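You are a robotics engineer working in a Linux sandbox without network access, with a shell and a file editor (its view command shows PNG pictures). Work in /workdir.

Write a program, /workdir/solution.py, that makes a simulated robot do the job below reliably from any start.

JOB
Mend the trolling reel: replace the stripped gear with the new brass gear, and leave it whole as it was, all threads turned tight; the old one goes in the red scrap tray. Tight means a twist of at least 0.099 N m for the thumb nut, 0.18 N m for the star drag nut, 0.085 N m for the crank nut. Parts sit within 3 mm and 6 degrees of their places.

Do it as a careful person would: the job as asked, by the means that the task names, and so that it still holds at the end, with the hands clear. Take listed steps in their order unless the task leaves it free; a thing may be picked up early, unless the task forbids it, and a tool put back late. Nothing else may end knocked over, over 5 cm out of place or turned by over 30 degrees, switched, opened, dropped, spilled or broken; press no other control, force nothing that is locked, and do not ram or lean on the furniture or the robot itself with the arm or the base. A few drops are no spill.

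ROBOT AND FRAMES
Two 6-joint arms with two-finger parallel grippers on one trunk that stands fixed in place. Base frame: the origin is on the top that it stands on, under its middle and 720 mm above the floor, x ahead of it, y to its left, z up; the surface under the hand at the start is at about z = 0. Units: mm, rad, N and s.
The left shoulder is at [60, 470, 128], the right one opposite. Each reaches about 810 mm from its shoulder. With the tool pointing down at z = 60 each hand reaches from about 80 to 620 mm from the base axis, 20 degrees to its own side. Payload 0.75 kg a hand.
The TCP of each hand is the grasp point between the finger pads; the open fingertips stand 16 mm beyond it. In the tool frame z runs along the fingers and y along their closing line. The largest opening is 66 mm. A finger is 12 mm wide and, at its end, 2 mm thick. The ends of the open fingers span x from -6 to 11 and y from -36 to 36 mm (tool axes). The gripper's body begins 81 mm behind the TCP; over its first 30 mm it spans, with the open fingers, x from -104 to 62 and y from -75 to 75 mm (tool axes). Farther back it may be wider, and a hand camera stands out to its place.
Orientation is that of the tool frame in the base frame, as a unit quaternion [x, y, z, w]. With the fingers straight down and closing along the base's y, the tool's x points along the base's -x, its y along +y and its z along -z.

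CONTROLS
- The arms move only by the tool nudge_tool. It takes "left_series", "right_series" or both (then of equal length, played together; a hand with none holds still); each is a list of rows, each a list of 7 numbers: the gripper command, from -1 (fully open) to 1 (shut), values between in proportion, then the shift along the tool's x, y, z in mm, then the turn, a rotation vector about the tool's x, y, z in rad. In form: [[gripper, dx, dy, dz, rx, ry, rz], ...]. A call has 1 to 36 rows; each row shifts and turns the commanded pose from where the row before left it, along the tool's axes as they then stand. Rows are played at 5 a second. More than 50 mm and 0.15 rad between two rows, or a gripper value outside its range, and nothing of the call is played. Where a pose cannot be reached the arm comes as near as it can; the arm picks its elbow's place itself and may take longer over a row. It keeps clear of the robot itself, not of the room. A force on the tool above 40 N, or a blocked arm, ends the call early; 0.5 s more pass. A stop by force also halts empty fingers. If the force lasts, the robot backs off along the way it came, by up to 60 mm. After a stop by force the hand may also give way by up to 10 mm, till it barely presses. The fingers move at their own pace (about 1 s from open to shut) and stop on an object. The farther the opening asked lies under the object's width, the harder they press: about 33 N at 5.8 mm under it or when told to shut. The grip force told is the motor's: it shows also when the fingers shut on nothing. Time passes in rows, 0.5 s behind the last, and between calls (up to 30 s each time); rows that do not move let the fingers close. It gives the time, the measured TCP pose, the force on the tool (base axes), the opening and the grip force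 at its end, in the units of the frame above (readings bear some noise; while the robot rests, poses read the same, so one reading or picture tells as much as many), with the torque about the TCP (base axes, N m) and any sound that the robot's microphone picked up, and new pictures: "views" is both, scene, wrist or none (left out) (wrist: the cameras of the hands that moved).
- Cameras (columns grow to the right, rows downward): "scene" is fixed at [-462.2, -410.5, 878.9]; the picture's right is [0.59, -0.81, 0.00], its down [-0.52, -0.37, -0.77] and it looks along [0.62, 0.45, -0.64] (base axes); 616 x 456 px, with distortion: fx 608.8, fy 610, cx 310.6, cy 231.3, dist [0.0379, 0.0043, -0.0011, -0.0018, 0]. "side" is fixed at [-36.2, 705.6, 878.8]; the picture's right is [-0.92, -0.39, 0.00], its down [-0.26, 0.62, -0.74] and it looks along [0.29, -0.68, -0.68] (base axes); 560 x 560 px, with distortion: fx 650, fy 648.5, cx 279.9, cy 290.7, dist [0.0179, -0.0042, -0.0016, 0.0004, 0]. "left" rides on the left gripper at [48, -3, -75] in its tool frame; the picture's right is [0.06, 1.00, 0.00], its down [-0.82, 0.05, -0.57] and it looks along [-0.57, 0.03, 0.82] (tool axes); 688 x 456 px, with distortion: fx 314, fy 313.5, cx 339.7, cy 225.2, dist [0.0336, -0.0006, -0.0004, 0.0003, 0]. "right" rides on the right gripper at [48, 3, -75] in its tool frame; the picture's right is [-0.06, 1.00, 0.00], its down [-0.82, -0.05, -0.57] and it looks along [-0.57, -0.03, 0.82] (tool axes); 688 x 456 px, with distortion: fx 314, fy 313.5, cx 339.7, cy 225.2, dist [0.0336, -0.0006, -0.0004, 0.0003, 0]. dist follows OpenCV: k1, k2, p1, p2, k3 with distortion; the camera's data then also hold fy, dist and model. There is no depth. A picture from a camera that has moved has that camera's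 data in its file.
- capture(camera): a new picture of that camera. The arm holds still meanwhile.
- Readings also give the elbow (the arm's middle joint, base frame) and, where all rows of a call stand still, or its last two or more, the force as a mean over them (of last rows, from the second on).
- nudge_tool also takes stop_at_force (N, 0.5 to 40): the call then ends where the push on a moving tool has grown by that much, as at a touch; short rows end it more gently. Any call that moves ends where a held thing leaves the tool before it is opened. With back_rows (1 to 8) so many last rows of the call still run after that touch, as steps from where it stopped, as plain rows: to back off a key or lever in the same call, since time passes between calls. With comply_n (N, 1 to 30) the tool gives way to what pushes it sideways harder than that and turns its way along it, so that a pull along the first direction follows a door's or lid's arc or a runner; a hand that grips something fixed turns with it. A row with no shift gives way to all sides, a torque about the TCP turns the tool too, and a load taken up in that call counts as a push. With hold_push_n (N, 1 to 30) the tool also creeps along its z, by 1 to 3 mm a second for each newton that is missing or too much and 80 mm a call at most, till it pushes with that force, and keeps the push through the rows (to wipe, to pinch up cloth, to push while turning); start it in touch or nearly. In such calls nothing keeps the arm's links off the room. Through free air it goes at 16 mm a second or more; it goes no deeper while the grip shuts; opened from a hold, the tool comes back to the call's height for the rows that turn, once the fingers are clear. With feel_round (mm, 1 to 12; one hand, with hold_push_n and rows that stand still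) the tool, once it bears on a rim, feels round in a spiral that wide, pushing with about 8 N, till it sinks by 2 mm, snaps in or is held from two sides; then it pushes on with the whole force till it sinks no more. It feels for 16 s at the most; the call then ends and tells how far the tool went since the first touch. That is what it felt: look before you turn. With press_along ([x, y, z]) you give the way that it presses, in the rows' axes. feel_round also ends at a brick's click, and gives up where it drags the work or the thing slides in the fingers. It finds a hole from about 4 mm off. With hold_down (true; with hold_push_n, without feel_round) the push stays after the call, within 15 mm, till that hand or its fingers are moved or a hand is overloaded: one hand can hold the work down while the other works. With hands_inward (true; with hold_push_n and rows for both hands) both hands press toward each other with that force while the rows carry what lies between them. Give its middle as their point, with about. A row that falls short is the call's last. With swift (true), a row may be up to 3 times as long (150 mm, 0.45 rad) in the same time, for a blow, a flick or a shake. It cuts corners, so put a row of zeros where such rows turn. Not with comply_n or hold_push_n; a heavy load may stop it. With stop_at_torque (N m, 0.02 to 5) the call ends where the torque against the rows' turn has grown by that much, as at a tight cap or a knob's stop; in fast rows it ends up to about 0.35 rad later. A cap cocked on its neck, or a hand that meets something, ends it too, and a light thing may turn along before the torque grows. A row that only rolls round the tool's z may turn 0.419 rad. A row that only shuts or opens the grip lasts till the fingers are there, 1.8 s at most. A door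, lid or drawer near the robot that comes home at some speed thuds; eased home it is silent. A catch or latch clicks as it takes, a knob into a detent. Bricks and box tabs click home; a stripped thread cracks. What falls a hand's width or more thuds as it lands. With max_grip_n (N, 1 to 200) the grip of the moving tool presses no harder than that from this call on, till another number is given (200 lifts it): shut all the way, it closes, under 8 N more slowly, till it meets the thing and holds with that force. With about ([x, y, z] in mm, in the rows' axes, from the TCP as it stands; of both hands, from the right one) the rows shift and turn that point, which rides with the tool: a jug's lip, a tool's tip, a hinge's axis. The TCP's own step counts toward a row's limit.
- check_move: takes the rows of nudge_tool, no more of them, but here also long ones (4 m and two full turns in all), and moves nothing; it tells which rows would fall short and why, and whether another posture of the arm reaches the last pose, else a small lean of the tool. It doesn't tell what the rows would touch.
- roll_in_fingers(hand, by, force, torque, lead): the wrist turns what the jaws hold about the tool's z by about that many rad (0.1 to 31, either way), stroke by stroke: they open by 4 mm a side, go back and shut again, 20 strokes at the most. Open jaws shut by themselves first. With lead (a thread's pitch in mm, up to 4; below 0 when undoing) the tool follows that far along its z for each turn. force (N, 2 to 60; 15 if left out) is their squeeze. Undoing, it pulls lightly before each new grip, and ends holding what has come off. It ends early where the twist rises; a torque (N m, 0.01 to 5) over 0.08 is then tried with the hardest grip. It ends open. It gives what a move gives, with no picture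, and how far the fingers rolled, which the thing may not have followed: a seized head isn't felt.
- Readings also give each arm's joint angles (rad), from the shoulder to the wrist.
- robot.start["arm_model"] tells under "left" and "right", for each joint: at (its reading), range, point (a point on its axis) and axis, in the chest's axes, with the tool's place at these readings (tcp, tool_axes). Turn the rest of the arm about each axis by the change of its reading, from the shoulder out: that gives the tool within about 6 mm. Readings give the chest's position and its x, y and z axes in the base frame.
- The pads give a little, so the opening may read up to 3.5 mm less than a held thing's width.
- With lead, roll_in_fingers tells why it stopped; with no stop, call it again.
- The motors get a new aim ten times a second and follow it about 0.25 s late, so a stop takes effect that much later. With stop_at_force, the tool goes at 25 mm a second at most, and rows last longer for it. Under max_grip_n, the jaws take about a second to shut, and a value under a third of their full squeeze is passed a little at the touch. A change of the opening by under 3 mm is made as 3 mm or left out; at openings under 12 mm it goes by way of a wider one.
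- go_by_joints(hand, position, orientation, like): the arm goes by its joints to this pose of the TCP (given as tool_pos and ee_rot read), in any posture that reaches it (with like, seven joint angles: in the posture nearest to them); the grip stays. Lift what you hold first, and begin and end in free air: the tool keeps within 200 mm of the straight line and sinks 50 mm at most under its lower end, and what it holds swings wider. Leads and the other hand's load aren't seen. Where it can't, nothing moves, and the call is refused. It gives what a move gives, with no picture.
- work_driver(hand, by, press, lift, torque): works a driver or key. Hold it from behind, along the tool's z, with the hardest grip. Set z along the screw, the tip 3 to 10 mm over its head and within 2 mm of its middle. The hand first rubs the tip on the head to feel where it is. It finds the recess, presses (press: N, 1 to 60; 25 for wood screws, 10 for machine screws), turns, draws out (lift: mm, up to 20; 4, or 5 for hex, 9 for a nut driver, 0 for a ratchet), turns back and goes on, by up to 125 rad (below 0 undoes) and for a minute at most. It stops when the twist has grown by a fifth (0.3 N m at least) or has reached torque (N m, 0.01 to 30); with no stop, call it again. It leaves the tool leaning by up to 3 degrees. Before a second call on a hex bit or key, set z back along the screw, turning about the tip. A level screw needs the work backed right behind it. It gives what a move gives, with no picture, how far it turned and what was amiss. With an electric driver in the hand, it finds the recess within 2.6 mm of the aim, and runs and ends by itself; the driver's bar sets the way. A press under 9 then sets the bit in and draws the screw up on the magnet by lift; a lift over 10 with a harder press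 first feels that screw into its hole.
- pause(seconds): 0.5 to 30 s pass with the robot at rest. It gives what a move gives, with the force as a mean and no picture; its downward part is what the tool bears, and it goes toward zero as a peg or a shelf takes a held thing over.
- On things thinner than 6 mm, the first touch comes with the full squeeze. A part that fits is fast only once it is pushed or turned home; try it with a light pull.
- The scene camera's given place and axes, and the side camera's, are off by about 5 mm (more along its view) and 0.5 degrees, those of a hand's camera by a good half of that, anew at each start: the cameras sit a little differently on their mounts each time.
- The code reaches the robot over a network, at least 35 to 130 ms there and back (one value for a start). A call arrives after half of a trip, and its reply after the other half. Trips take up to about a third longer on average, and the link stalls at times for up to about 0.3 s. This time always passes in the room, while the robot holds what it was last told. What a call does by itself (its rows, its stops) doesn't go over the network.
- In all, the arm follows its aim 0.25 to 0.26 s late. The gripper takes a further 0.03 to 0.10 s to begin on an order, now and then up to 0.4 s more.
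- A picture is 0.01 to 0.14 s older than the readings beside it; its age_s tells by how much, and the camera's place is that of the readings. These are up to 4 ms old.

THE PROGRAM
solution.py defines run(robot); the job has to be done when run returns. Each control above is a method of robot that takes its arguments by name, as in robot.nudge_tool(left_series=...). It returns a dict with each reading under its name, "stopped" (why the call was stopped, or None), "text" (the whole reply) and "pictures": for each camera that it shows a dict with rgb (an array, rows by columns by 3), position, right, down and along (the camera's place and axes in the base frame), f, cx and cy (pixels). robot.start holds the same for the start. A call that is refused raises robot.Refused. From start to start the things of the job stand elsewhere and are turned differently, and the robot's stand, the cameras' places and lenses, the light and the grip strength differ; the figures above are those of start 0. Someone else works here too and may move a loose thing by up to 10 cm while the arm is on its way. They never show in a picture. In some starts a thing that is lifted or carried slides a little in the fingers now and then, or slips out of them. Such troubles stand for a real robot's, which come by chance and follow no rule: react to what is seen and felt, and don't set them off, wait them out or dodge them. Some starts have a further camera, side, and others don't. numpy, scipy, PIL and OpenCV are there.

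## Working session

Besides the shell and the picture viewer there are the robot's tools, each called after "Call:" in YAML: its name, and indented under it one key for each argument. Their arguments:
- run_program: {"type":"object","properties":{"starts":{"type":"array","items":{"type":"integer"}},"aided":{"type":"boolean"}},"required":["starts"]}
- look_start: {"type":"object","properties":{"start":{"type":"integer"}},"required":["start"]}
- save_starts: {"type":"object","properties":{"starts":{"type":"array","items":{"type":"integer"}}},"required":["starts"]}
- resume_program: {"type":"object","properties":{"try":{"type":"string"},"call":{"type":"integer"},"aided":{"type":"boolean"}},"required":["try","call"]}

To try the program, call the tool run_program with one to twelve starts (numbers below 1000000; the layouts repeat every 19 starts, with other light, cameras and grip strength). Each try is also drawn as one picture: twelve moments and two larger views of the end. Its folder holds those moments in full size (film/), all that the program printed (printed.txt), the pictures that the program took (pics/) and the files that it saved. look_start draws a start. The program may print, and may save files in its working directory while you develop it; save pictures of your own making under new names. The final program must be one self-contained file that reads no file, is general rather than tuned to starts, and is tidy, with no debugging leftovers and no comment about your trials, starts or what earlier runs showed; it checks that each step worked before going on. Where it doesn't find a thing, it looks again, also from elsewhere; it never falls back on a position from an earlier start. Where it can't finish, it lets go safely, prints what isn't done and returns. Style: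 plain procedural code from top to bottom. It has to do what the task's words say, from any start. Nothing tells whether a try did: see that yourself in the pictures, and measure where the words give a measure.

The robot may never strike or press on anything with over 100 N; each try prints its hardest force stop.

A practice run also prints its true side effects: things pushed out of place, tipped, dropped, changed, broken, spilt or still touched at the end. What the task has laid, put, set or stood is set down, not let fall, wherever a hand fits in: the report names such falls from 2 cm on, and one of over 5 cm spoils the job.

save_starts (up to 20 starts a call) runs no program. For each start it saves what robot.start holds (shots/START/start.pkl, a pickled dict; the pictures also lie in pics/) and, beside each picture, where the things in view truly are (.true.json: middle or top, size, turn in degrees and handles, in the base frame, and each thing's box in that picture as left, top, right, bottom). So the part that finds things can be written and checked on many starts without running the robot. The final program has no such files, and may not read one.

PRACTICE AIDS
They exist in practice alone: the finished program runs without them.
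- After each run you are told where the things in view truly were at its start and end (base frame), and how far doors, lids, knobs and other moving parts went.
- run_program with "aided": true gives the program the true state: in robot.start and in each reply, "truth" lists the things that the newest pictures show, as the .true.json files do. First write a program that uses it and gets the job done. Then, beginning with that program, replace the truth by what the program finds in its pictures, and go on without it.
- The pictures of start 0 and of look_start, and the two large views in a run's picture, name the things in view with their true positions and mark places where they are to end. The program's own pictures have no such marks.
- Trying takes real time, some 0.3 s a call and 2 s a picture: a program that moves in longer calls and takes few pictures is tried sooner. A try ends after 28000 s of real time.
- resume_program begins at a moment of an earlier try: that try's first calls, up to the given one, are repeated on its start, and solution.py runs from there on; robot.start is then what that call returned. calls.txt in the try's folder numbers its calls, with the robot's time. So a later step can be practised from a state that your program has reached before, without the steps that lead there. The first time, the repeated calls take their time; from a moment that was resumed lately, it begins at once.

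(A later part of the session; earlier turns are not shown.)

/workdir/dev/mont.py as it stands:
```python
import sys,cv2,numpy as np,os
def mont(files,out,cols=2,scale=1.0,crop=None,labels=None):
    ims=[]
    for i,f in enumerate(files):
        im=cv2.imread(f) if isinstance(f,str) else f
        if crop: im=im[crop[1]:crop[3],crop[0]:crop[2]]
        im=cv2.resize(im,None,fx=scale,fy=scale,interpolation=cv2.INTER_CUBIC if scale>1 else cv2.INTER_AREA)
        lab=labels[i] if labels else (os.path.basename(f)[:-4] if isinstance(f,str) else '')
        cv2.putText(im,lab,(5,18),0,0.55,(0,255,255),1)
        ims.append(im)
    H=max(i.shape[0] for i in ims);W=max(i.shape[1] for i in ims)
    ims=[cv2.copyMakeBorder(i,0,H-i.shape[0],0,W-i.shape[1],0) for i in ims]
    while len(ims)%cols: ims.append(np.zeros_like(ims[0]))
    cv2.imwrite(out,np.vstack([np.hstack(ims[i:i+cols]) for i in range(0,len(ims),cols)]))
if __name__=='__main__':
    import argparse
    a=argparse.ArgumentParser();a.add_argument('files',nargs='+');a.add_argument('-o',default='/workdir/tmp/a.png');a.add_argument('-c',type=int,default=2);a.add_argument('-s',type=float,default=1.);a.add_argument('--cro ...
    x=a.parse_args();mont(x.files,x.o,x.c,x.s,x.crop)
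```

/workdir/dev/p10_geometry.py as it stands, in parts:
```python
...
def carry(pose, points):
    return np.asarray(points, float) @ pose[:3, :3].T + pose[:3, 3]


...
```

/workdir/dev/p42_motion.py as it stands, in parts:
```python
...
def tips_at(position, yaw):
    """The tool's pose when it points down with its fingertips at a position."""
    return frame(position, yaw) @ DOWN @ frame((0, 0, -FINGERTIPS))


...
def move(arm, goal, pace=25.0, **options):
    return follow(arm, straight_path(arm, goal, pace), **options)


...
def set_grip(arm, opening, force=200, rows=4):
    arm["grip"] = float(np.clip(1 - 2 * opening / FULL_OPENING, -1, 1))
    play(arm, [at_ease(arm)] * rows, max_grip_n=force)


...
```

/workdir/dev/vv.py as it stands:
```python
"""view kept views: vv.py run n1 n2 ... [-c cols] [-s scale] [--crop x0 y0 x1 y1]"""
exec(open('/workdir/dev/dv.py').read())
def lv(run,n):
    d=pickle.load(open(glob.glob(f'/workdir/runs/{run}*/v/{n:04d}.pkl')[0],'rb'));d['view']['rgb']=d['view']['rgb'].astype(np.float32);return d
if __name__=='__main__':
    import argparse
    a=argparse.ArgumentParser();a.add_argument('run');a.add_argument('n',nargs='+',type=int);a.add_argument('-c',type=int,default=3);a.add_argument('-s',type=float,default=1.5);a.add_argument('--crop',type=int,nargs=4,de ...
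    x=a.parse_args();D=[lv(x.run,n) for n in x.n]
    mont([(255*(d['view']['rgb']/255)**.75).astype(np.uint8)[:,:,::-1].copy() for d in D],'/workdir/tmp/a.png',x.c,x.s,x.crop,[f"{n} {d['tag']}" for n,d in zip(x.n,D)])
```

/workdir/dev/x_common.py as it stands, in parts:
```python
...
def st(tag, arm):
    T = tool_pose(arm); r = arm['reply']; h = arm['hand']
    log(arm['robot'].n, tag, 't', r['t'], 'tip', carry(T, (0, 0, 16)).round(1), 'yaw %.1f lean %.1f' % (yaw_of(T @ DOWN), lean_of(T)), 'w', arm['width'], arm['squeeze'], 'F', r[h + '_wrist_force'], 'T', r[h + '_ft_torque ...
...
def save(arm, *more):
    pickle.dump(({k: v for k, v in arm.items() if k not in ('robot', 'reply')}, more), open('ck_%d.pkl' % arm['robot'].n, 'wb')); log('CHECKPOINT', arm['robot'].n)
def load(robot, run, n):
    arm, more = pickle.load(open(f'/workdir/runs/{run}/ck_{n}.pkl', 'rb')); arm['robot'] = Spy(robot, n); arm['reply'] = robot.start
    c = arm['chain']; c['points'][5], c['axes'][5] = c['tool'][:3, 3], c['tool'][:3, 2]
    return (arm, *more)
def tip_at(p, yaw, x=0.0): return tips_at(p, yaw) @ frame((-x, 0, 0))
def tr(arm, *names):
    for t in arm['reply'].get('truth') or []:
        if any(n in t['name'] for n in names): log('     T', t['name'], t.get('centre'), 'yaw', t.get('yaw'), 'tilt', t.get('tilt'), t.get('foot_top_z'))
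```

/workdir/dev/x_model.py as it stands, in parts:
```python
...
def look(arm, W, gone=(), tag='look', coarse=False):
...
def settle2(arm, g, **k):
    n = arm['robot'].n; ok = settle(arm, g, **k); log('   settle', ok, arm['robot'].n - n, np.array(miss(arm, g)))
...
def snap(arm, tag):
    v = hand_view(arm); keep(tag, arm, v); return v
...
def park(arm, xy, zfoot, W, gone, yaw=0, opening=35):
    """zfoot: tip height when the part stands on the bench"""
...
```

```bash
cd /workdir && cat dev/x_common.py dev/x_model.py dev/m1.py dev/mk.sh
```

```text
import pickle, os
np.set_printoptions(precision=2, suppress=True, linewidth=200)
LOG = open('log.txt', 'w')
def log(*a): print(*a, file=LOG, flush=True)
def deg6(x): return np.r_[x[:3], np.degrees(x[3:])]
class Spy:
    def __init__(s, robot, n0=0): s.r = robot; s.start = robot.start; s.Refused = robot.Refused; s.n = n0; s.calls = []
    def __getattr__(s, name):
        def f(**k):
            rep = getattr(s.r, name)(**k); s.n += 1
            s.calls.append((s.n, name, k, {a: b for a, b in rep.items() if a != 'pictures'}))
            extra = [l for l in rep['text'].split('\n') if not l.startswith(('t:', 'left', 'right_', 'right joints', 'chest'))]
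            if extra and name != 'capture': log('   #', s.n, name, ' | '.join(extra)[:600])
            return rep
        return f
def st(tag, arm):
    T = tool_pose(arm); r = arm['reply']; h = arm['hand']
    log(arm['robot'].n, tag, 't', r['t'], 'tip', carry(T, (0, 0, 16)).round(1), 'yaw %.1f lean %.1f' % (yaw_of(T @ DOWN), lean_of(T)), 'w', arm['width'], arm['squeeze'], 'F', r[h + '_wrist_force'], 'T', r[h + '_ft_torque'], 'q6 %.2f' % arm['joints'][5])
def keep(tag, arm, view):
    os.makedirs('v', exist_ok=True)
    pickle.dump(dict(view=view | {'rgb': view['rgb'].astype(np.uint8)}, tool=tool_pose(arm), mount=arm['mount'], width=arm['width'], joints=arm['joints'], truth=arm['reply'].get('truth'), tag=tag), open('v/%04d.pkl' % arm['robot'].n, 'wb'))
def save(arm, *more):
    pickle.dump(({k: v for k, v in arm.items() if k not in ('robot', 'reply')}, more), open('ck_%d.pkl' % arm['robot'].n, 'wb')); log('CHECKPOINT', arm['robot'].n)
def load(robot, run, n):
    arm, more = pickle.load(open(f'/workdir/runs/{run}/ck_{n}.pkl', 'rb')); arm['robot'] = Spy(robot, n); arm['reply'] = robot.start
    c = arm['chain']; c['points'][5], c['axes'][5] = c['tool'][:3, 3], c['tool'][:3, 2]
    return (arm, *more)
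def tip_at(p, yaw, x=0.0): return tips_at(p, yaw) @ frame((-x, 0, 0))
def tr(arm, *names):
    for t in arm['reply'].get('truth') or []:
        if any(n in t['name'] for n in names): log('     T', t['name'], t.get('centre'), 'yaw', t.get('yaw'), 'tilt', t.get('tilt'), t.get('foot_top_z'))
P = dict(bx=59.52,by=74.56,bz=13.21,sr=3.08,sh=3.46,sx=49.83,sy=64.95,s2r=2.26,s2h=4.14,s2x=13.83,ky=50.04,kx=24.74,kw=7.66,kz=29.78,tr=7.67,tc=2,tt=6.68,nr=8.59,nz=170.19,nc=4.05,ny=43.97,nt=6.45,lr=40.87,lz=30,cr=41.75,cz0=88.19,cz1=104,tz=122,sa=-89.95,la=12.6,lb=6.14,lc=14.15,lz0=121.92,lz1=129.45,ax=6.97,az0=141.45,az1=143.25,ur=8.8,uz=160.71,uc=2.45,ut=7.41); P['or']=14.38
def model(p, gone=()):
    S=[block(p['bx'],p['by'],0,p['bz'],'wood','tb')]
    for sx in(-1,1):
        for sy in(-1,1):
            S+=[disc(p['sr'],p['bz'],p['bz']+p['sh'],'shiny','tb',(sx*p['sx'],sy*p['sy']))]
            S+=[disc(p['s2r'],p['kz'],p['kz']+p['s2h'],'shiny','tb',(sx*p['s2x'],sy*p['ky']))]
    for sy in(-1,1):
        S+=[block(p['kx'],p['kw'],p['bz'],p['kz'],'wood','tb',(0,sy*p['ky']))]
        if f't{sy}' not in gone: S+=[disc(p['tr'],104,p['tz']-p['tc'],'shiny','',(8,31*sy)),disc(p['tr'],p['tz']-p['tc'],p['tz'],'steel','t',(8,31*sy),p['tt'])]
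        if 'crank' not in gone: S+=[disc(p['nr'],p['az1'],p['nz']-p['nc'],'black','s',(-20,p['ny']*sy)),disc(p['nr'],p['nz']-p['nc'],p['nz'],'black','tbs',(-20,p['ny']*sy),p['nt'])]
    S+=[disc(42,p['bz'],88,'shiny'),block(3,36,45,60,'shiny','',(53,0)),block(6,11,45,60,'shiny','',(46,0)),disc(5,88,156,'shiny','',(-20,0))]
    if 'cover' not in gone: S+=[disc(p['cr'],p['cz0'],p['cz1'],'red','tbs'),disc(p['or'],104,116,'red','',(-20,0))]
    for k in range(5 if 'star' not in gone else 0):
        a=p['sa']+72*k
        S+=[solid(True,p['la'],p['lb'],p['lz0'],p['lz1'],'gold','tb',(-20+p['lc']*np.cos(np.radians(a)),p['lc']*np.sin(np.radians(a))),a)]
    if 'crank' not in gone: S+=[disc(10,137,145,'shiny','',(-20,0)),block(p['ax'],53,p['az0'],p['az1'],'shiny','tb',(-20,0))]
    if 'nut' not in gone: S+=[disc(p['ur'],145,p['uz']-p['uc'],'blue','bs',(-20,0)),disc(p['ur'],p['uz']-p['uc'],p['uz'],'blue','ts',(-20,0),p['ut'])]
    return S
def look(arm, W, gone=(), tag='look', coarse=False):
    v = hand_view(arm); S = placed(model(P, gone), W); pv = W @ frame((0, 0, 110))
    if coarse:
        for k in range(2):
            sc, sh = match_colours(v, S, [], 60); c = carry(inverse(v['pose']), pv[:3, 3])
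            d = v['pose'][:3, :3] @ np.r_[sh / v['focal'] * c[2], 0]
            goal = frame(-d) @ tool_pose(arm)
            arm['errors'][:6] += joints_for(arm['chain'], goal, arm['joints']) - arm['joints'] - joint_errors(arm)
            v['pose'] = tool_pose(arm) @ arm['mount']
    f = calibrate(arm, v, S, pv)
    log(arm['robot'].n, tag, 'share %.2f' % f['share'], f['matched'], deg6(f.get('seen', np.zeros(6))), 'err', np.degrees(joint_errors(arm)))
    keep(tag, arm, v)
    return v
def begin(robot):
    robot = Spy(robot); arm = make_arm(robot, 'right')
    th = {t['name']: t for t in robot.start['truth']}; W = frame((*th['reel side cover']['centre'][:2], 0))
    T = tool_pose(arm); move(arm, frame((0, 0, 25)) @ T)
    move(arm, tips_at((200, -250, 324), 45))
    move(arm, tips_at(carry(W, (0, -50, 254)), 60))
    play(arm, [arm['command']], views='wrist'); rep = arm['reply']; arm['bench'] = make_view(rep['pictures']['right'])['bench']
    arm['mount'] = find_mount(rep['pictures']['right'], forward(arm['chain'], arm['joints'])[0], arm['width']); log('mount', arm['mount'][:3, 3])
    look(arm, W, coarse=True); look(arm, W)
    return arm, W
def settle2(arm, g, **k):
    n = arm['robot'].n; ok = settle(arm, g, **k); log('   settle', ok, arm['robot'].n - n, np.array(miss(arm, g)))
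def dip(arm, mm, rows=5, **o):
    """push down by the shoulder alone"""
    J = forward(arm['chain'], arm['joints'])[1]; d = -mm / J[2, 1]
    c = at_ease(arm) + SHOULDER * np.sign(d) * np.ptp(arm['band'][:, 1]) / 2
    play(arm, [c + SHOULDER * d * min(1, (k + 1) / rows) for k in range(rows + 2)], **o)
def snap(arm, tag):
    v = hand_view(arm); keep(tag, arm, v); return v
def yaw_now(arm): return yaw_of(tool_pose(arm) @ DOWN)
def park(arm, xy, zfoot, W, gone, yaw=0, opening=35):
    """zfoot: tip height when the part stands on the bench"""
    p = tips_of(arm)
    move(arm, tips_at((p[0], p[1], max(p[2], 215)), yaw_now(arm)))
    move(arm, tips_at((*xy, 215), yaw)); look(arm, W, gone, 'over park')
    move(arm, tips_at((*xy, 90), yaw)); look(arm, W, gone, 'low park')
    settle2(arm, tips_at((*xy, zfoot + 6), yaw), within=1); st('above', arm); snap(arm, 'above'); tr(arm, 'crank', 'nut', 'cover', 'gear')
    dip(arm, 12); st('down', arm); play(arm, [at_ease(arm)] * 2); st('eased', arm)
    set_grip(arm, opening); snap(arm, 'released'); tr(arm, 'crank', 'nut', 'cover', 'gear')
    move(arm, tips_at((*xy, 70), yaw)); snap(arm, 'left'); tr(arm, 'crank', 'nut', 'cover', 'gear')
    move(arm, tips_at((*xy, 215), yaw))
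def unscrew(arm, W, gone, xy, z, stroke, opening, force, q6, names, n=14, pitch=1.0):
    """strokes from q6 downward"""
    yaw = yaw_now(arm); z0 = z
    for k in range(n):
        set_grip(arm, 0, force, 7); st('grip', arm); z1 = tips_of(arm)[2]
        if k == 0: snap(arm, 'gripped')
        roll(arm, -stroke); st('rolled', arm)
        dip(arm, -9, 2, views='wrist'); st('pulled', arm); tr(arm, *names)
        if tips_of(arm)[2] > z1 + 5: return True
        play(arm, [at_ease(arm)])
        set_grip(arm, opening)
        roll(arm, q6 - arm['joints'][5]); st('back', arm)
        z += pitch * stroke / 2 / np.pi
        settle2(arm, tips_at(carry(W, (*xy, z)), yaw), within=0.7, height=1.5)
    return False
exec(open('/workdir/dev/ba.py').read())
exec(open('/workdir/dev/vv.py').read().split("if __name__")[0])
exec(open('/workdir/dev/x_model.py').read().split('def look')[0])
W=frame((125,-110,0))
P.update(pr=42,pz=84,pz0=80,r1=5,z1=137,fx=3,fy=4.4,fz=144,r2=2.9,z2=154,c2=1,t2=1.9,dr=2,dz=112,dc=.6,dt=1.4,gr=14.7,gz=96,hr=8,hz=100,qr=4.5,qz=96,br=5.6,er=3,oz=116,hubr=10,hubz=145,sbr=5.4)
def m2(p,gone=()):
    S=[block(p['bx'],p['by'],0,p['bz'],'wood','tb')]
    for sx in(-1,1):
        for sy in(-1,1):
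            S+=[disc(p['sr'],p['bz'],p['bz']+p['sh'],'shiny','tb',(sx*p['sx'],sy*p['sy']))]
            S+=[disc(p['s2r'],p['kz'],p['kz']+p['s2h'],'shiny','tb',(sx*p['s2x'],sy*p['ky']))]
    for sy in(-1,1):
        S+=[block(p['kx'],p['kw'],p['bz'],p['kz'],'wood','tb',(0,sy*p['ky']))]
        if f't{sy}' not in gone: S+=[disc(p['tr'],104,p['tz']-p['tc'],'shiny','',(8,31*sy)),disc(p['tr'],p['tz']-p['tc'],p['tz'],'steel','t',(8,31*sy),p['tt'])]
        else: S+=[disc(p['dr'],84,p['dz']-p['dc'],'pin','s',(8,31*sy)),disc(p['dr'],p['dz']-p['dc'],p['dz'],'pin','t',(8,31*sy),p['dt'])]
        if f't{sy}' in gone and 'cover' not in gone: S+=[disc(p['er'],104,104.05,'hole','t',(8,31*sy))]
        if 'crank' not in gone: S+=[disc(p['nr'],p['az1'],p['nz']-p['nc'],'black','s',(-20,p['ny']*sy)),disc(p['nr'],p['nz']-p['nc'],p['nz'],'black','tbs',(-20,p['ny']*sy),p['nt'])]
    S+=[disc(p['pr'],p['bz'],p['pz'],'plate','t' if 'cover' in gone else ''),block(3,36,45,60,'shiny','',(53,0)),block(6,11,45,60,'shiny','',(46,0))]
    S+=[disc(p['r1'],84,p['z1'],'pin','s',(-20,0)),block(p['fx'],p['fy'],p['z1'],p['fz'],'pin','',(-20,0)),disc(p['r2'],p['fz'],p['z2']-p['c2'],'pin','s',(-20,0)),disc(p['r2'],p['z2']-p['c2'],p['z2'],'pin','ts',(-20,0),p['t2'])]
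    if 'cover' not in gone: S+=[disc(p['cr'],p['cz0'],p['cz1'],'red','tbs'),disc(p['or'],104,p['oz'],'red','tb',(-20,0)),disc(p['br'],p['oz'],p['oz']+.05,'hole','t',(-20,0))]
    else: S+=[disc(p['gr'],84,p['gz'],'dull','tbs',(-20,0)),disc(p['hr'],p['gz'],p['hz'],'dull','t',(-20,0)),disc(p['qr'],84,p['qz'],'pin','')]
    for k in range(5 if 'star' not in gone else 0):
        a=p['sa']+72*k
        S+=[solid(True,p['la'],p['lb'],p['lz0'],p['lz1'],'gold','tb',(-20+p['lc']*np.cos(np.radians(a)),p['lc']*np.sin(np.radians(a))),a)]
    if 'crank' not in gone: S+=[disc(p['hubr'],137,p['hubz'],'hub','t',(-20,0)),block(p['ax'],53,p['az0'],p['az1'],'shiny','tb',(-20,0))]
    if 'nut' not in gone: S+=[disc(p['ur'],145,p['uz']-p['uc'],'blue','bs',(-20,0)),disc(p['ur'],p['uz']-p['uc'],p['uz'],'blue','ts',(-20,0),p['ut'])]
    return placed(S,W)
from functools import partial
G=[(),('nut',),('nut','crank'),('nut','crank','star'),('nut','crank','star','t1','t-1'),('nut','crank','star','t1','t-1','cover')]
F=[partial(m2,gone=g) for g in G]
sets=[(0,'008',(6,20,32,34)),(1,'011',(126,128,130)),(1,'012',(126,129)),(2,'012',(156,158,160,162,164,166,168)),(2,'013',(170,173,178)),(3,'014',(290,292,294,296,299,303,386,398)),(4,'014',(472,474,476)),(4,'015',(478,489)),(5,'015',(522,524,526,528,530,532,534,536))]
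if __name__=='__main__':
    items=[(lv(r,n)['view'],F[k]) for k,r,ns in sets for n in ns if n not in(386,398)]
    free=[k for k in P if k not in('cz1','tz','tc','lr','lz','pz0','fx','fy','fz','z1','qr','qz','sbr','c2','dc','sa','pz')]
    ba(items,P,free,(4,3,3,2,2,2))
    pickle.dump((P,[v['pose'] for v,_ in items]),open('/workdir/tmp/ba1.pkl','wb'))
    mont([overlay(v,f(P),size=520) for v,f in [items[i] for i in (5,14,20,26,-2,-1)]],'/workdir/tmp/a.png',3,1)
#!/bin/bash
cd /workdir; cat dev/p[0-9]*.py dev/x_common.py dev/x_model.py "$@" > solution.py; python3 -m py_compile solution.py
```

```bash
cd /workdir && cat dev/dv.py dev/vv.py dev/ba.py dev/e11.py dev/e12.py; cat shots/0/pics/*scene*.true.json | head -c 3500
```

```text
"""dev helpers: loads the program's parts into this namespace"""
import glob,pickle,sys,os,json,time
sys.path.insert(0,'/workdir/dev')
from mont import mont
for _f in sorted(glob.glob('/workdir/dev/p[0-9]*.py')): exec(compile(open(_f).read(),_f,'exec'))
np.set_printoptions(precision=2,suppress=True,linewidth=200)
def undist(view):
    H,W=view['rgb'].shape[:2]
    g=np.stack(np.meshgrid(np.arange(W),np.arange(H)),-1).astype(float)
    return look_up(view,g)[0]
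def overlay(view,solids,s=3,crop=None,count=None,gamma=.7,margin=15,size=None):
    im=(255*(undist(view)/255.)**gamma).astype(np.uint8)[:,:,::-1]
    e=visible_edges(view,placed(solids,inverse(view['pose'])),count or len(solids))
    px=pixels_of(view,e['points'])
    if crop is None:
        if len(px): crop=[int(max(0,px[:,0].min()-margin)),int(max(0,px[:,1].min()-margin)),int(px[:,0].max()+margin),int(px[:,1].max()+margin)]
        else: crop=[0,0,688,456]
    im=im[crop[1]:crop[3],crop[0]:crop[2]]
    if size: s=min(size/im.shape[0],size/im.shape[1])
    im=cv2.resize(im,None,fx=s,fy=s,interpolation=cv2.INTER_CUBIC)
    if len(px):
        off,fit=edge_peaks(view,e,2)
        ok=(fit*(abs(off)<1)).max(1)>0.1
        for p,o in zip(px,ok):
            q=((p-crop[:2]+.5)*s-.5)*8
            cv2.circle(im,(int(q[0]),int(q[1])),9,(0,255,0) if o else (255,0,255),-1,cv2.LINE_AA,3)
    return im
def toolpose(r,h='right'): return frame(r[h+'_tool_pos'],axes=Rotation.from_quat(r[h+'_ee_rot']).as_matrix())
def deg6(x): return np.r_[x[:3],np.degrees(x[3:])]
"""view kept views: vv.py run n1 n2 ... [-c cols] [-s scale] [--crop x0 y0 x1 y1]"""
exec(open('/workdir/dev/dv.py').read())
def lv(run,n):
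    d=pickle.load(open(glob.glob(f'/workdir/runs/{run}*/v/{n:04d}.pkl')[0],'rb'));d['view']['rgb']=d['view']['rgb'].astype(np.float32);return d
if __name__=='__main__':
    import argparse
    a=argparse.ArgumentParser();a.add_argument('run');a.add_argument('n',nargs='+',type=int);a.add_argument('-c',type=int,default=3);a.add_argument('-s',type=float,default=1.5);a.add_argument('--crop',type=int,nargs=4,default=[170,0,510,260])
    x=a.parse_args();D=[lv(x.run,n) for n in x.n]
    mont([(255*(d['view']['rgb']/255)**.75).astype(np.uint8)[:,:,::-1].copy() for d in D],'/workdir/tmp/a.png',x.c,x.s,x.crop,[f"{n} {d['tag']}" for n,d in zip(x.n,D)])
exec(open('/workdir/dev/dv.py').read())
import scipy.sparse as sp
def blind_dark(v):
    m=np.zeros(v['rgb'].shape[:2],np.uint8)
    return m
def ba(items,P,free,iters=(4,3,2,2,2),verbose=True,prior=3.0):
    """items: list of (view, modelfn(P)->solids in world). Adjusts view poses and P."""
    P0=dict(P)
    for reach in iters:
        n=len(free);A=np.eye(n)/prior**2;b=np.array([P0[k]-P[k] for k in free])/prior**2;store=[];rs=[]
        cache={}
        for v,fn in items:
            if fn not in cache: cache[fn]=(fn(P),[fn({**P,k:P[k]+.01}) for k in free])
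            S,Sd=cache[fn];tc=inverse(v['pose']);Sc=placed(S,tc)
            e=visible_edges(v,Sc,len(Sc),2.0)
            off,fit=edge_peaks(v,e,reach)
            pull=fit*np.exp(-.5*(off/(reach*.45))**2);j=pull.argmax(1);ar=np.arange(len(j))
            r=off[ar,j];w=pull[ar,j]/(pull[ar,j]+.12)/(1+(r/(reach*.25))**2)
            Jc=edge_slopes(v,e,np.eye(4));Jp=np.zeros((len(r),n))
            for o in set(e['owner']):
                m=e['owner']==o
                loc=carry(np.linalg.inv(Sc[o]['place']),e['points'][m])
                for k in range(n):
                    s2=Sd[k][o]
                    if s2['taper']==S[o]['taper'] and np.array_equal(s2['place'],S[o]['place']): continue
                    l2=loc.copy();l2[:,:2]*=((1+(s2['taper']-1)*loc[:,2])/(1+(S[o]['taper']-1)*loc[:,2]))[:,None]
                    Jp[m,k]=((carry(tc@s2['place'],l2)-e['points'][m])*Jc[m,:3]).sum(1)/.01
            w=w/.5**2
            Hcc=(Jc.T*w)@Jc+np.diag(1/spread(5,2)**2);Hcp=(Jc.T*w)@Jp;gc=(Jc.T*w)@r
            Hi=np.linalg.inv(Hcc)
            A+=(Jp.T*w)@Jp-Hcp.T@Hi@Hcp;b+=(Jp.T*w)@r-Hcp.T@Hi@gc
            store.append((Hi,Hcp,gc));rs.append(r[w>1])
        d=np.linalg.solve(A,b)
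        for k,x in zip(free,d): P[k]+=float(x)
        for (v,fn),(Hi,Hcp,gc) in zip(items,store):
            v['pose']=v['pose']@inverse(twist(Hi@(gc-Hcp@d)))
        if verbose: print('reach',reach,'rms',np.sqrt(np.mean(np.concatenate(rs)**2)).round(3),len(np.concatenate(rs)))
    sd=np.sqrt(np.diag(np.linalg.inv(A)))
    print(' '.join(f'{k}={P[k]:.2f}'+(f'(±{s:.1f})' if s>.15 else '') for k,s in zip(free,sd)))
def fk(model,q):
    T=np.eye(4)
    for a,p,ax,x in zip(model['at'],model['point'],model['axis'],q):
        R=Rotation.from_rotvec(np.array(ax)*(x-a)).as_matrix();T=T@frame(np.array(p)-R@p,axes=R)
    return frame((0,0,128))@T@twist(untwist(frame(model['tcp'],axes=np.array(model['tool_axes']).T)))
def run(robot):
    arm, W = load(robot, '014_start0', 476); robot = arm['robot']; gone = ('nut', 'crank', 'star', 't1', 't-1')
    move(arm, tip_at(carry(W, (-20, 0, 170)), 90, 3)); look(arm, W, gone)
    settle2(arm, tip_at(carry(W, (-20, 0, 125)), 90, 3)); look(arm, W, gone)
    settle2(arm, tip_at(carry(W, (-20, 0, 106.5)), 90, 3)); st('at', arm)
    set_grip(arm, 0, 25, 6); st('grip', arm); snap(arm, 'cover gripped')
    for z in (120, 140, 190):
        move(arm, tip_at(carry(W, (-20, 0, z)), 90, 3), 3); st('up', arm); snap(arm, 'cover up'); tr(arm, 'cover', 'gear')
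    gone += ('cover',)
    park(arm, (190, -340), 22.5, W, gone, 90, 44)
    set_grip(arm, 66)
    for yaw, z, off in ((0, 190, 0), (90, 175, 0), (0, 165, -35), (-70, 165, -10), (45, 165, 20), (135, 165, -20), (90, 120, -20), (0, 120, -20)):
        move(arm, tip_at(carry(W, (-20, 0, z)), yaw, off)); look(arm, W, gone, f'inside {yaw}')
    tr(arm, '')
    save(arm, W)
def tq(arm, n=3):
    T = []
    for _ in range(n): play(arm, [arm['command']]); T.append(arm['reply']['right_ft_torque'][2])
    return T
def run(robot):
    arm, W = load(robot, '008_start0', 105); robot = arm['robot']; gone = ('nut',)
    roll(arm, -2.9 - arm['joints'][5]); yaw = yaw_now(arm)
    set_grip(arm, 0, 30)
    settle2(arm, tips_at(carry(W, (-20, -.5, 162)), yaw), within=.35); p = tips_of(arm)
    dip(arm, 8); st('dipped', arm); snap(arm, 'on'); tr(arm, 'crank nut')
    for k in range(9):
        if k: set_grip(arm, 0, 15, 7)
        ok = roll(arm, 2.9 - arm['joints'][5], 0.2, stop_at_torque=0.12); st('rolled', arm); snap(arm, 'rolled'); tr(arm, 'crank nut')
        if not ok: break
        if k == 0:
            dip(arm, -8, 2); st('pulled', arm)
        play(arm, [at_ease(arm)]); set_grip(arm, 28); roll(arm, -2.9 - arm['joints'][5]); settle2(arm, tips_at(carry(W, (-20, 0, 155.5 - .92 * (k + 1))), yaw_now(arm)), within=.7, height=1.5)
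    save(arm, W)
    set_grip(arm, 28); roll(arm, -1 - arm['joints'][5]); set_grip(arm, 0, 200, 8); st('hard', arm); q0 = arm['joints'][5]
    for k in range(26):
        ok = roll(arm, 0.015 if k < 16 else .05); T = tq(arm); play(arm, [arm['command']], views='wrist')
        log(k, 'q6 %.3f lag %.3f' % (arm['joints'][5] - q0, arm['command'][5] - arm['joints'][5]), T, arm['squeeze'], [(t['yaw'], t['foot_top_z']) for t in arm['reply']['truth'] if 'crank' in t['name']])
{"time_s": 0.0, "things": [{"name": "new brass gear", "centre": [245.0, -94.0, 8.0], "size": [30.0, 30.0, 16.0], "yaw": -46.0, "tilt": 0, "foot_top_z": [0.0, 16.0], "box": [391, 320, 407, 336]}, {"name": "reel side cover", "centre": [125.0, -110.0, 100.0], "size": [84.0, 84.0, 32.0], "yaw": -90.0, "tilt": 0, "foot_top_z": [84.0, 116.0], "box": [349, 319, 402, 367]}, {"name": "reel crank", "centre": [105.0, -110.0, 154.0], "size": [106.0, 20.0, 33.0], "yaw": -90.0, "tilt": 0, "foot_top_z": [137.0, 170.0], "box": [341, 303, 402, 348]}, {"name": "thumb nut", "centre": [133.0, -79.0, 113.0], "size": [16.0, 16.0, 18.0], "yaw": -90.0, "tilt": 0, "foot_top_z": [104.0, 122.0], "box": [358, 316, 367, 323]}, {"name": "thumb nut", "centre": [133.0, -141.0, 113.0], "size": [16.0, 16.0, 18.0], "yaw": -90.0, "tilt": 0, "foot_top_z": [104.0, 122.0]}, {"name": "star drag nut", "centre": [105.0, -112.0, 123.0], "size": [49.0, 52.0, 14.0], "yaw": -90.0, "tilt": 0, "foot_top_z": [116.0, 130.0], "box": [353, 327, 385, 352]}, {"name": "crank nut", "centre": [105.0, -110.0, 153.0], "size": [18.0, 18.0, 15.0], "yaw": -90.0, "tilt": 0, "foot_top_z": [145.0, 160.0], "box": [365, 319, 377, 333]}, {"name": "red scrap tray", "top": [137.0, 147.0, 4.0], "size": [100.0, 74.0], "yaw": -85.0}, {"name": "rod handle leaflet", "centre": [444.0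, 630.0, 133.0], "size": [420.0, 193.0, 265.0], "yaw": -90.0, "tilt": 0, "foot_top_z": [0.0, 265.0], "box": [110, 41, 281, 204]}, {"name": "reel leaflet", "centre": [435.0, -146.0, 133.0], "size": [420.0, 193.0, 265.0], "yaw": -107.0, "tilt": 0, "foot_top_z": [0.0, 265.0], "box": [364, 116, 624, 376]}, {"name": "reel seat", "centre": [176.0, 765.0, 36.0], "size": [28.0, 28.0, 72.0], "yaw": -74.0, "tilt": 0, "foot_top_z": [0.0, 72.0], "box": [67, 182, 74, 191]}, {"name": "blue trim ring", "centre": [40.0, 633.0, 4.0], "size": [30.0, 30.0, 8.0], "yaw": -121.0, "tilt": 0, "foot_top_z": [0.0, 8.0], "box": [53, 231, 68, 243]}]}
```

View /workdir/start0/pics/000_scene.png

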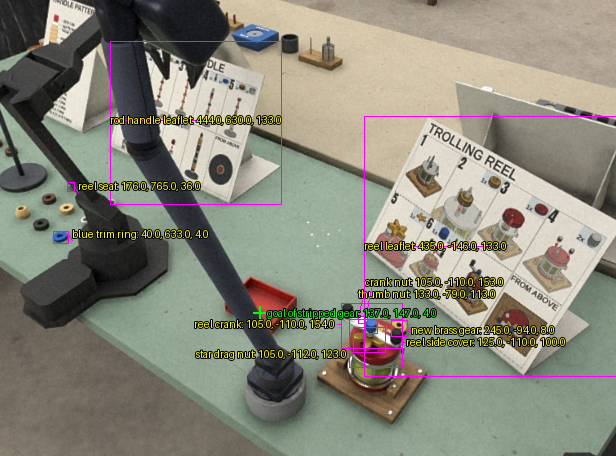

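View /workdir/start0/pics/000_side.png

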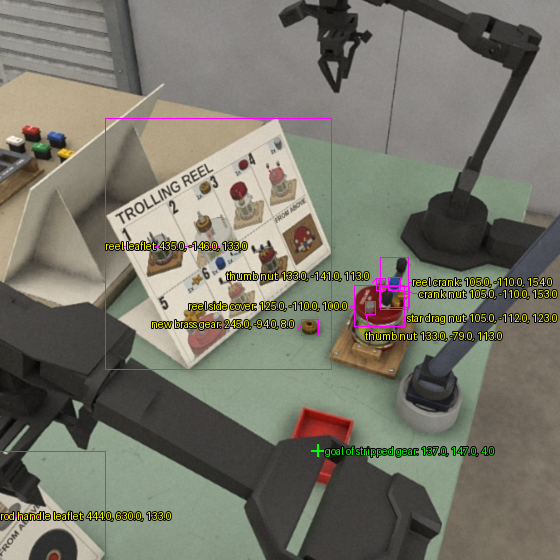

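```bash
cd /workdir && cat > dev/e14.py <<'EOF'
def run(robot):
    arm, W = load(robot, '014_start0', 476); robot = arm['robot']; gone = ('nut', 'crank', 'star', 't1', 't-1')
    move(arm, tip_at(carry(W, (-20, 0, 170)), 90, 3)); look(arm, W, gone)
    settle2(arm, tip_at(carry(W, (-20, 0, 125)), 90, 3)); look(arm, W, gone)
    settle2(arm, tip_at(carry(W, (-20, 0, 106.5)), 90, 3)); st('at', arm)
    set_grip(arm, 0, 25, 6); st('grip', arm); snap(arm, 'cover gripped')
    for z in (120, 140, 190):
        move(arm, tip_at(carry(W, (-20, 0, z)), 90, 3), 3); st('up', arm); snap(arm, 'cover up'); tr(arm, 'cover', 'gear')
    gone += ('cover',)
    park(arm, (190, -340), 22.5, W, gone, 90, 44)
    set_grip(arm, 44)
    move(arm, tip_at(carry(W, (-20, 0, 175)), 0, 0)); look(arm, W, gone)
    settle2(arm, tip_at(carry(W, (-20, 0, 110)), 0, 2)); look(arm, W, gone)
    save(arm, W)
    settle2(arm, tip_at(carry(W, (-20, 0, 88)), 0, 2)); st('at', arm); snap(arm, 'at gear')
    set_grip(arm, 0, 25, 6); st('grip', arm); snap(arm, 'gear gripped'); tr(arm, 'gear')
    for z in (100, 120, 140, 175):
        move(arm, tip_at(carry(W, (-20, 0, z)), 0, 2), 3); st('up', arm); snap(arm, 'gear up'); tr(arm, 'gear')
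    for yaw in (60, 120, -60):
        move(arm, tip_at(carry(W, (-20, 0, 175)), yaw, 2)); look(arm, W, gone, 'bare')
    park(arm, (240, 30), 4, W, gone, 90, 44)
    set_grip(arm, 66)
    save(arm, W)
    for yaw, z, off in ((0, 165, 0), (90, 165, 0), (45, 165, 20), (90, 110, -30), (0, 110, -30)):
        move(arm, tip_at(carry(W, (-20, 0, 175)), yaw, off))
        move(arm, tip_at(carry(W, (-20, 0, z)), yaw, off)); look(arm, W, gone, f'bare {yaw}')
    move(arm, tip_at(carry(W, (-20, 0, 190)), 0, 0)); look(arm, W, gone)
    for xy, top in (((245, -94), 16), ((230, -230), 33), ((190, -340), 32), ((140, -240), 14), ((90, -290), 18), ((40, -200), 15), ((0, -200), 18)):
        for yaw, z in ((90, 110), (90, top + 12), (150 if xy[0] > 200 else 30, top + 40)):
            move(arm, tips_at((*xy, 190 if z == 110 else z), yaw)); move(arm, tips_at((*xy, z), yaw)); snap(arm, f'{xy} {yaw} {z}')
        move(arm, tips_at((*xy, 190), 90))
    tr(arm, '')
    save(arm, W)
EOF
dev/mk.sh dev/e14.py
python3 - <<'EOF'
import json,glob,numpy as np
for s in range(19):
    T={}
    for f in glob.glob(f'/workdir/shots/{s}/pics/*.true.json'):
        for t in json.load(open(f))['things']: T[t['name']]=t
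    g=T.get('new brass gear');l=T['reel leaflet'];r=T['reel side cover'];t=T.get('red scrap tray')
    a=np.radians(l['yaw']+90);n=np.array([np.cos(a),np.sin(a)])
    print(s,'y0',r['centre'][1],'gear',g and g['centre'][:2],'tray',t and (t['top'][:2],t['yaw']),'leaf',l['centre'][:2],l['yaw'],'gear-foot',g and round(-(np.array(g['centre'][:2])-l['centre'][:2])@n-96),[k for k in T if k not in('new brass gear','reel leaflet','reel side cover','red scrap tray','reel crank','thumb nut','star drag nut','crank nut') and abs(T[k].get('centre',[0,999])[1])<450])
EOF
```

```text
0 y0 -110.0 gear [245.0, -94.0] tray ([137.0, 147.0], -85.0) leaf [435.0, -146.0] -107.0 gear-foot 101 []
1 y0 -110.0 gear [263.0, -31.0] tray ([123.0, 163.0], -56.0) leaf [424.0, -130.0] -91.0 gear-foot 67 []
2 y0 -110.0 gear [141.0, -268.0] tray ([142.0, 140.0], -127.0) leaf [435.0, -99.0] -102.0 gear-foot 156 []
3 y0 -110.0 gear [1.0, -167.0] tray ([160.0, 119.0], -56.0) leaf [455.0, -93.0] -87.0 gear-foot 361 []Traceback (most recent call last):
  File "<stdin>", line 8, in <module>
KeyError: 'top'
```

Call:
resume_program:
  try: "014_start0"
  call: 476
  aided: true

```text
start 0: the program ran to its end; ended at 1376 s after 168 calls; force stops 0; side effects: none; picture: runs/019_start0/film.png
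truly, at the start (base frame, mm): new brass gear middle [245.0, -94.0, 8.0], turned -46.0 degrees; reel side cover middle [125.0, -110.0, 100.0], turned -90.0 degrees; reel crank middle [105.0, -110.0, 154.0], turned -90.0 degrees; thumb nut middle [133.0, -79.0, 113.0], turned -90.0 degrees; thumb nut middle [133.0, -141.0, 113.0], turned -90.0 degrees; star drag nut middle [105.0, -112.0, 123.0], turned -90.0 degrees; crank nut middle [105.0, -110.0, 153.0], turned -90.0 degrees; red scrap tray top [137.0, 147.0, 4.0], turned -85.0 degrees; rod handle leaflet middle [444.0, 630.0, 133.0], turned -90.0 degrees; reel leaflet middle [435.0, -146.0, 133.0], turned -107.0 degrees; reel seat middle [176.0, 765.0, 36.0], turned -74.0 degrees; blue trim ring middle [40.0, 633.0, 4.0], turned -121.0 degrees
truly, at the end (base frame, mm): new brass gear middle [245.0, -94.0, 8.0], turned -46.0 degrees; reel side cover middle [212.0, -344.0, 16.0], turned -90.0 degrees; reel crank middle [233.0, -231.0, 17.0], turned -90.0 degrees; thumb nut middle [95.0, -292.0, 9.0], turned 157.0 degrees; thumb nut middle [3.0, -204.0, 9.0], turned 130.0 degrees; star drag nut middle [142.0, -244.0, 7.0], turned -111.0 degrees; crank nut middle [42.0, -204.0, 8.0], turned 153.0 degrees; red scrap tray top [137.0, 147.0, 4.0], turned -85.0 degrees; rod handle leaflet middle [444.0, 630.0, 133.0], turned -90.0 degrees; red scrap tray middle [137.0, 147.0, 13.0], turned -85.0 degrees; reel seat middle [176.0, 765.0, 36.0], turned -74.0 degrees; reel leaflet middle [435.0, -146.0, 133.0], turned -107.0 degrees; blue trim ring middle [40.0, 633.0, 4.0], turned -121.0 degrees
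```

```bash
cd /workdir && grep -v "stops so far" runs/019_start0/log.txt | cut -c1-210 | sed -n '18,200p' | grep -v "T reel crank\|T thumb\|T star\|T crank" | head -90; python3 - <<'EOF'
import json,glob,numpy as np
for s in range(19):
    T={}
    for f in glob.glob(f'/workdir/shots/{s}/pics/*.true.json'):
        for t in json.load(open(f))['things']: T[t['name']]=t
    g=T.get('new brass gear');l=T['reel leaflet'];r=T['reel side cover'];t=T.get('red scrap tray')
    a=np.radians(l['yaw']+90);n=np.array([np.cos(a),np.sin(a)])
    print(s,'y0',r['centre'][1],'gear',g and g['centre'][:2],'tray',t and (t.get('top',t.get('centre'))[:2],t['yaw']),'leaf',l['centre'][:2],l['yaw'],'gear-foot',g and round(-(np.array(g['centre'][:2])-l['centre'][:2])@n-96),[k for k in T if k not in('new brass gear','reel leaflet','reel side cover','red scrap tray','reel crank','thumb nut','star drag nut','crank nut') and abs(T[k].get('centre',[0,999])[1])<450])
EOF
```

```text
   settle True 4 [0.02 0.63 0.21]
502 above t 1084.1 tip [ 190.  -340.    29.1] yaw 90.2 lean 0.1 w 29.1 22.1 F [0.8, 4.0, -0.3] T [-0.25, 0.14, 0.03] q6 -0.67
     T new brass gear [245.0, -94.0, 8.0] yaw -46.0 tilt 0 [0.0, 16.0]
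     T reel side cover [214.0, -342.0, 22.0] yaw -90.0 tilt 1 [6.0, 39.0]
504 down t 1087.0 tip [ 187.3 -342.5   21.5] yaw 90.2 lean 2.3 w 29.4 23.1 F [-8.7, -10.1, 15.5] T [0.12, -0.18, -0.05] q6 -0.67
505 eased t 1088.0 tip [ 187.4 -342.6   21.7] yaw 90.1 lean 2.4 w 29.4 22.9 F [3.3, 0.6, 1.4] T [-0.05, 0.18, -0.08] q6 -0.66
     T new brass gear [245.0, -94.0, 8.0] yaw -46.0 tilt 0 [0.0, 16.0]
     T reel side cover [212.0, -344.0, 16.0] yaw -90.0 tilt 0 [0.0, 32.0]
     T new brass gear [245.0, -94.0, 8.0] yaw -46.0 tilt 0 [0.0, 16.0]
     T reel side cover [212.0, -344.0, 16.0] yaw -90.0 tilt 0 [0.0, 32.0]
513 look share 0.92 151 [-1.44  0.77  0.23 -0.37 -0.32 -0.15] err [-1.58  0.35 -0.23  0.43  3.06 -6.69]
   settle True 8 [0.34 0.12 1.02]
522 look share 0.93 165 [ 0.47 -1.46 -0.92  0.65  0.21  0.09] err [-1.63  0.38 -0.1   0.41  2.92 -6.75]
CHECKPOINT 522
   settle True 1 [0.13 0.64 0.06]
523 at t 1124.7 tip [ 107.1 -110.1   88.6] yaw -0.0 lean 0.0 w 44.5 0.0 F [0.6, 3.0, 1.1] T [-0.22, 0.08, -0.02] q6 1.56
525 grip t 1128.0 tip [ 107.2 -109.5   88.6] yaw -0.0 lean 0.3 w 29.4 22.8 F [1.1, 9.4, 5.3] T [-0.48, 0.13, -0.01] q6 1.56
     T new brass gear [245.0, -94.0, 8.0] yaw -46.0 tilt 0 [0.0, 16.0]
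     T stripped gear [105.0, -110.0, 92.0] yaw -90.0 tilt 0 [84.0, 100.0]
527 up t 1131.1 tip [ 107.4 -110.1   95.4] yaw 0.0 lean 0.3 w 29.4 22.8 F [0.9, -0.6, -6.7] T [0.39, 0.02, 0.01] q6 1.56
     T new brass gear [245.0, -94.0, 8.0] yaw -46.0 tilt 0 [0.0, 16.0]
     T stripped gear [105.0, -110.0, 99.0] yaw -90.0 tilt 0 [91.0, 107.0]
529 up t 1135.2 tip [ 107.5 -110.3  118.6] yaw -0.0 lean 0.1 w 29.4 22.4 F [-0.9, 7.7, -0.6] T [-0.18, -0.1, 0.02] q6 1.56
     T new brass gear [245.0, -94.0, 8.0] yaw -46.0 tilt 0 [0.0, 16.0]
     T stripped gear [105.0, -110.0, 122.0] yaw -90.0 tilt 0 [114.0, 130.0]
531 up t 1139.0 tip [ 107.6 -110.5  140.3] yaw 0.0 lean 0.1 w 29.4 22.5 F [0.9, 5.8, -2.0] T [0.19, 0.11, -0.02] q6 1.56
     T new brass gear [245.0, -94.0, 8.0] yaw -46.0 tilt 0 [0.0, 16.0]
     T stripped gear [105.0, -111.0, 144.0] yaw -90.0 tilt 0 [136.0, 152.0]
533 up t 1143.7 tip [ 107.8 -111.3  176.2] yaw 0.1 lean 0.1 w 29.4 22.3 F [0.8, 0.9, -1.8] T [0.05, 0.11, 0.02] q6 1.56
     T new brass gear [245.0, -94.0, 8.0] yaw -46.0 tilt 0 [0.0, 16.0]
     T stripped gear [105.0, -111.0, 179.0] yaw -90.0 tilt 0 [171.0, 187.0]
536 bare share 0.79 147 [-1.74 -0.96 -0.19  0.59 -0.2   0.18] err [-1.55  0.32 -0.11  0.51  2.98 -6.82]
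538 bare share 0.71 87 [-0.28 -0.05 -0.41 -0.28  0.17  0.26] err [-1.53  0.36 -0.08  0.52  3.02 -6.94]
540 bare share 0.88 150 [ 0.15  0.42  0.17 -0.46 -0.4   0.18] err [-1.6   0.36 -0.16  0.33  3.08 -7.02]
543 over park share 0.00 0 [0. 0. 0. 0. 0. 0.] err [-1.63  0.35 -0.19  0.36  3.03 -6.82]
545 low park share 0.00 0 [0. 0. 0. 0. 0. 0.] err [-1.63  0.35 -0.19  0.36  3.03 -6.82]
   settle True 3 [0.64 0.89 0.33]
548 above t 1181.8 tip [240.6  30.2   9.1] yaw 89.7 lean 0.1 w 29.4 22.0 F [-2.3, -10.4, -1.2] T [-0.29, 0.06, 0.03] q6 -0.22
     T new brass gear [245.0, -94.0, 8.0] yaw -46.0 tilt 0 [0.0, 16.0]
     T reel side cover [212.0, -344.0, 16.0] yaw -90.0 tilt 0 [0.0, 32.0]
     T stripped gear [237.0, 32.0, 13.0] yaw 0.0 tilt 0 [5.0, 21.0]
550 down t 1184.7 tip [240.4  30.9   4.5] yaw 89.7 lean 0.2 w 29.4 22.9 F [-4.2, -14.0, 5.3] T [0.37, -0.05, -0.01] q6 -0.22
551 eased t 1185.7 tip [240.7  31.2   4.6] yaw 89.7 lean 0.2 w 29.4 22.4 F [1.5, 2.8, 0.1] T [-0.27, 0.17, -0.01] q6 -0.22
     T new brass gear [245.0, -94.0, 8.0] yaw -46.0 tilt 0 [0.0, 16.0]
     T reel side cover [212.0, -344.0, 16.0] yaw -90.0 tilt 0 [0.0, 32.0]
     T stripped gear [238.0, 32.0, 8.0] yaw 0.0 tilt 0 [0.0, 16.0]
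     T new brass gear [245.0, -94.0, 8.0] yaw -46.0 tilt 0 [0.0, 16.0]
     T reel side cover [212.0, -344.0, 16.0] yaw -90.0 tilt 0 [0.0, 32.0]
     T stripped gear [238.0, 32.0, 8.0] yaw 0.0 tilt 0 [0.0, 16.0]
CHECKPOINT 557
560 bare 0 share 0.92 182 [-0.87  1.02  0.28 -0.49  0.21  0.03] err [-1.56  0.35 -0.24  0.47  3.1  -6.86]
563 bare 90 share 0.87 132 [-0.76 -1.32 -1.48  0.57  0.22  0.21] err [-1.54  0.38 -0.11  0.55  3.05 -6.91]
566 bare 45 share 0.88 168 [-0.34  1.29  1.14 -0.46 -0.   -0.26] err [-1.56  0.32 -0.23  0.52  3.11 -6.73]
569 bare 90 share 0.81 177 [ 0.73 -0.41 -0.94  0.12  0.11 -0.04] err [-1.67  0.44 -0.14  0.41  2.97 -6.8 ]
572 bare 0 share 0.78 249 [ 0.35 -1.72 -0.51  0.36  0.12  0.07] err [-1.68  0.35 -0.05  0.39  3.03 -6.8 ]
574 look share 0.92 177 [-0.49  1.11  1.11 -0.21  0.33  0.09] err [-1.61  0.27 -0.2   0.49  3.08 -6.88]
     T new brass gear [245.0, -94.0, 8.0] yaw -46.0 tilt 0 [0.0, 16.0]
     T reel side cover [212.0, -344.0, 16.0] yaw -90.0 tilt 0 [0.0, 32.0]
     T red scrap tray None yaw -85.0 tilt None None
     T rod handle leaflet [444.0, 630.0, 133.0] yaw -90.0 tilt 0 [0.0, 265.0]
     T red scrap tray [137.0, 147.0, 13.0] yaw -85.0 tilt 0 [0.0, 26.0]
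     T reel seat [176.0, 765.0, 36.0] yaw -74.0 tilt 0 [0.0, 72.0]
     T reel leaflet [435.0, -146.0, 133.0] yaw -107.0 tilt 0 [0.0, 265.0]
     T blue trim ring [40.0, 633.0, 4.0] yaw -121.0 tilt 0 [0.0, 8.0]
CHECKPOINT 644
0 y0 -110.0 gear [245.0, -94.0] tray ([137.0, 147.0], -85.0) leaf [435.0, -146.0] -107.0 gear-foot 101 []
1 y0 -110.0 gear [263.0, -31.0] tray ([123.0, 163.0], -56.0) leaf [424.0, -130.0] -91.0 gear-foot 67 []
2 y0 -110.0 gear [141.0, -268.0] tray ([142.0, 140.0], -127.0) leaf [435.0, -99.0] -102.0 gear-foot 156 []
3 y0 -110.0 gear [1.0, -167.0] tray ([160.0, 119.0], -56.0) leaf [455.0, -93.0] -87.0 gear-foot 361 []
4 y0 -10.0 gear [118.0, -158.0] tray ([89.0, 164.0], -76.0) leaf [445.0, -77.0] -79.0 gear-foot 240 []
5 y0 -60.0 gear [98.0, -280.0] tray ([187.0, 145.0], -99.0) leaf [429.0, -178.0] -81.0 gear-foot 247 []
6 y0 -110.0 gear [10.0, -143.0] tray ([166.0, 118.0], -114.0) leaf [481.0, -161.0] -99.0 gear-foot 372 []
7 y0 -110.0 gear [101.0, -258.0] tray ([195.0, 133.0], -54.0) leaf [436.0, -101.0] -85.0 gear-foot 251 []
8 y0 -10.0 gear [114.0, -142.0] tray ([152.0, 165.0], -116.0) leaf [416.0, 6.0] -72.0 gear-foot 237 []
9 y0 -10.0 gear [16.0, -96.0] tray ([39.0, 210.0], -90.0) leaf [326.0, -116.0] -92.0 gear-foot 215 []
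10 y0 -10.0 gear [148.0, -126.0] tray ([90.0, 189.0], -57.0) leaf [391.0, -41.0] -73.0 gear-foot 161 []
11 y0 -110.0 gear [228.0, -207.0] tray ([136.0, 54.0], -93.0) leaf [420.0, -155.0] -100.0 gear-foot 84 []
12 y0 -110.0 gear [19.0, -171.0] tray ([112.0, 102.0], -89.0) leaf [433.0, -137.0] -88.0 gear-foot 319 []
13 y0 -110.0 gear [199.0, -6.0] tray ([44.0, 165.0], -122.0) leaf [386.0, -100.0] -103.0 gear-foot 107 []
14 y0 -10.0 gear [81.0, -200.0] tray ([20.0, 128.0], -105.0) leaf [483.0, -129.0] -93.0 gear-foot 302 []
15 y0 -110.0 gear [0.0, -332.0] tray ([123.0, 137.0], -95.0) leaf [345.0, -86.0] -99.0 gear-foot 206 []
16 y0 -110.0 gear [238.0, -98.0] tray ([157.0, 59.0], -120.0) leaf [400.0, -77.0] -84.0 gear-foot 67 []
17 y0 -10.0 gear [96.0, -177.0] tray ([39.0, 170.0], -70.0) leaf [375.0, -94.0] -77.0 gear-foot 195 []
18 y0 -110.0 gear [138.0, -332.0] tray ([134.0, 96.0], -77.0) leaf [380.0, -139.0] -102.0 gear-foot 101 []
```

```bash
cd /workdir && ls runs/019_start0/v | tr '\n' ' '; python3 dev/vv.py 019 524 526 530 534 569 572 -s 1.6 -c 3 --crop 190 10 490 260
```

```text
0478.pkl 0481.pkl 0487.pkl 0489.pkl 0491.pkl 0493.pkl 0496.pkl 0498.pkl 0503.pkl 0507.pkl 0509.pkl 0513.pkl 0522.pkl 0524.pkl 0526.pkl 0528.pkl 0530.pkl 0532.pkl 0534.pkl 0536.pkl 0538.pkl 0540.pkl 0543.pkl 0545.pkl 0549.pkl 0553.pkl 0555.pkl 0560.pkl 0563.pkl 0566.pkl 0569.pkl 0572.pkl 0574.pkl 0577.pkl 0580.pkl 0583.pkl 0587.pkl 0590.pkl 0593.pkl 0597.pkl 0600.pkl 0603.pkl 0607.pkl 0610.pkl 0613.pkl 0617.pkl 0620.pkl 0623.pkl 0627.pkl 0630.pkl 0633.pkl 0637.pkl 0640.pkl 0643.pkl 
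```

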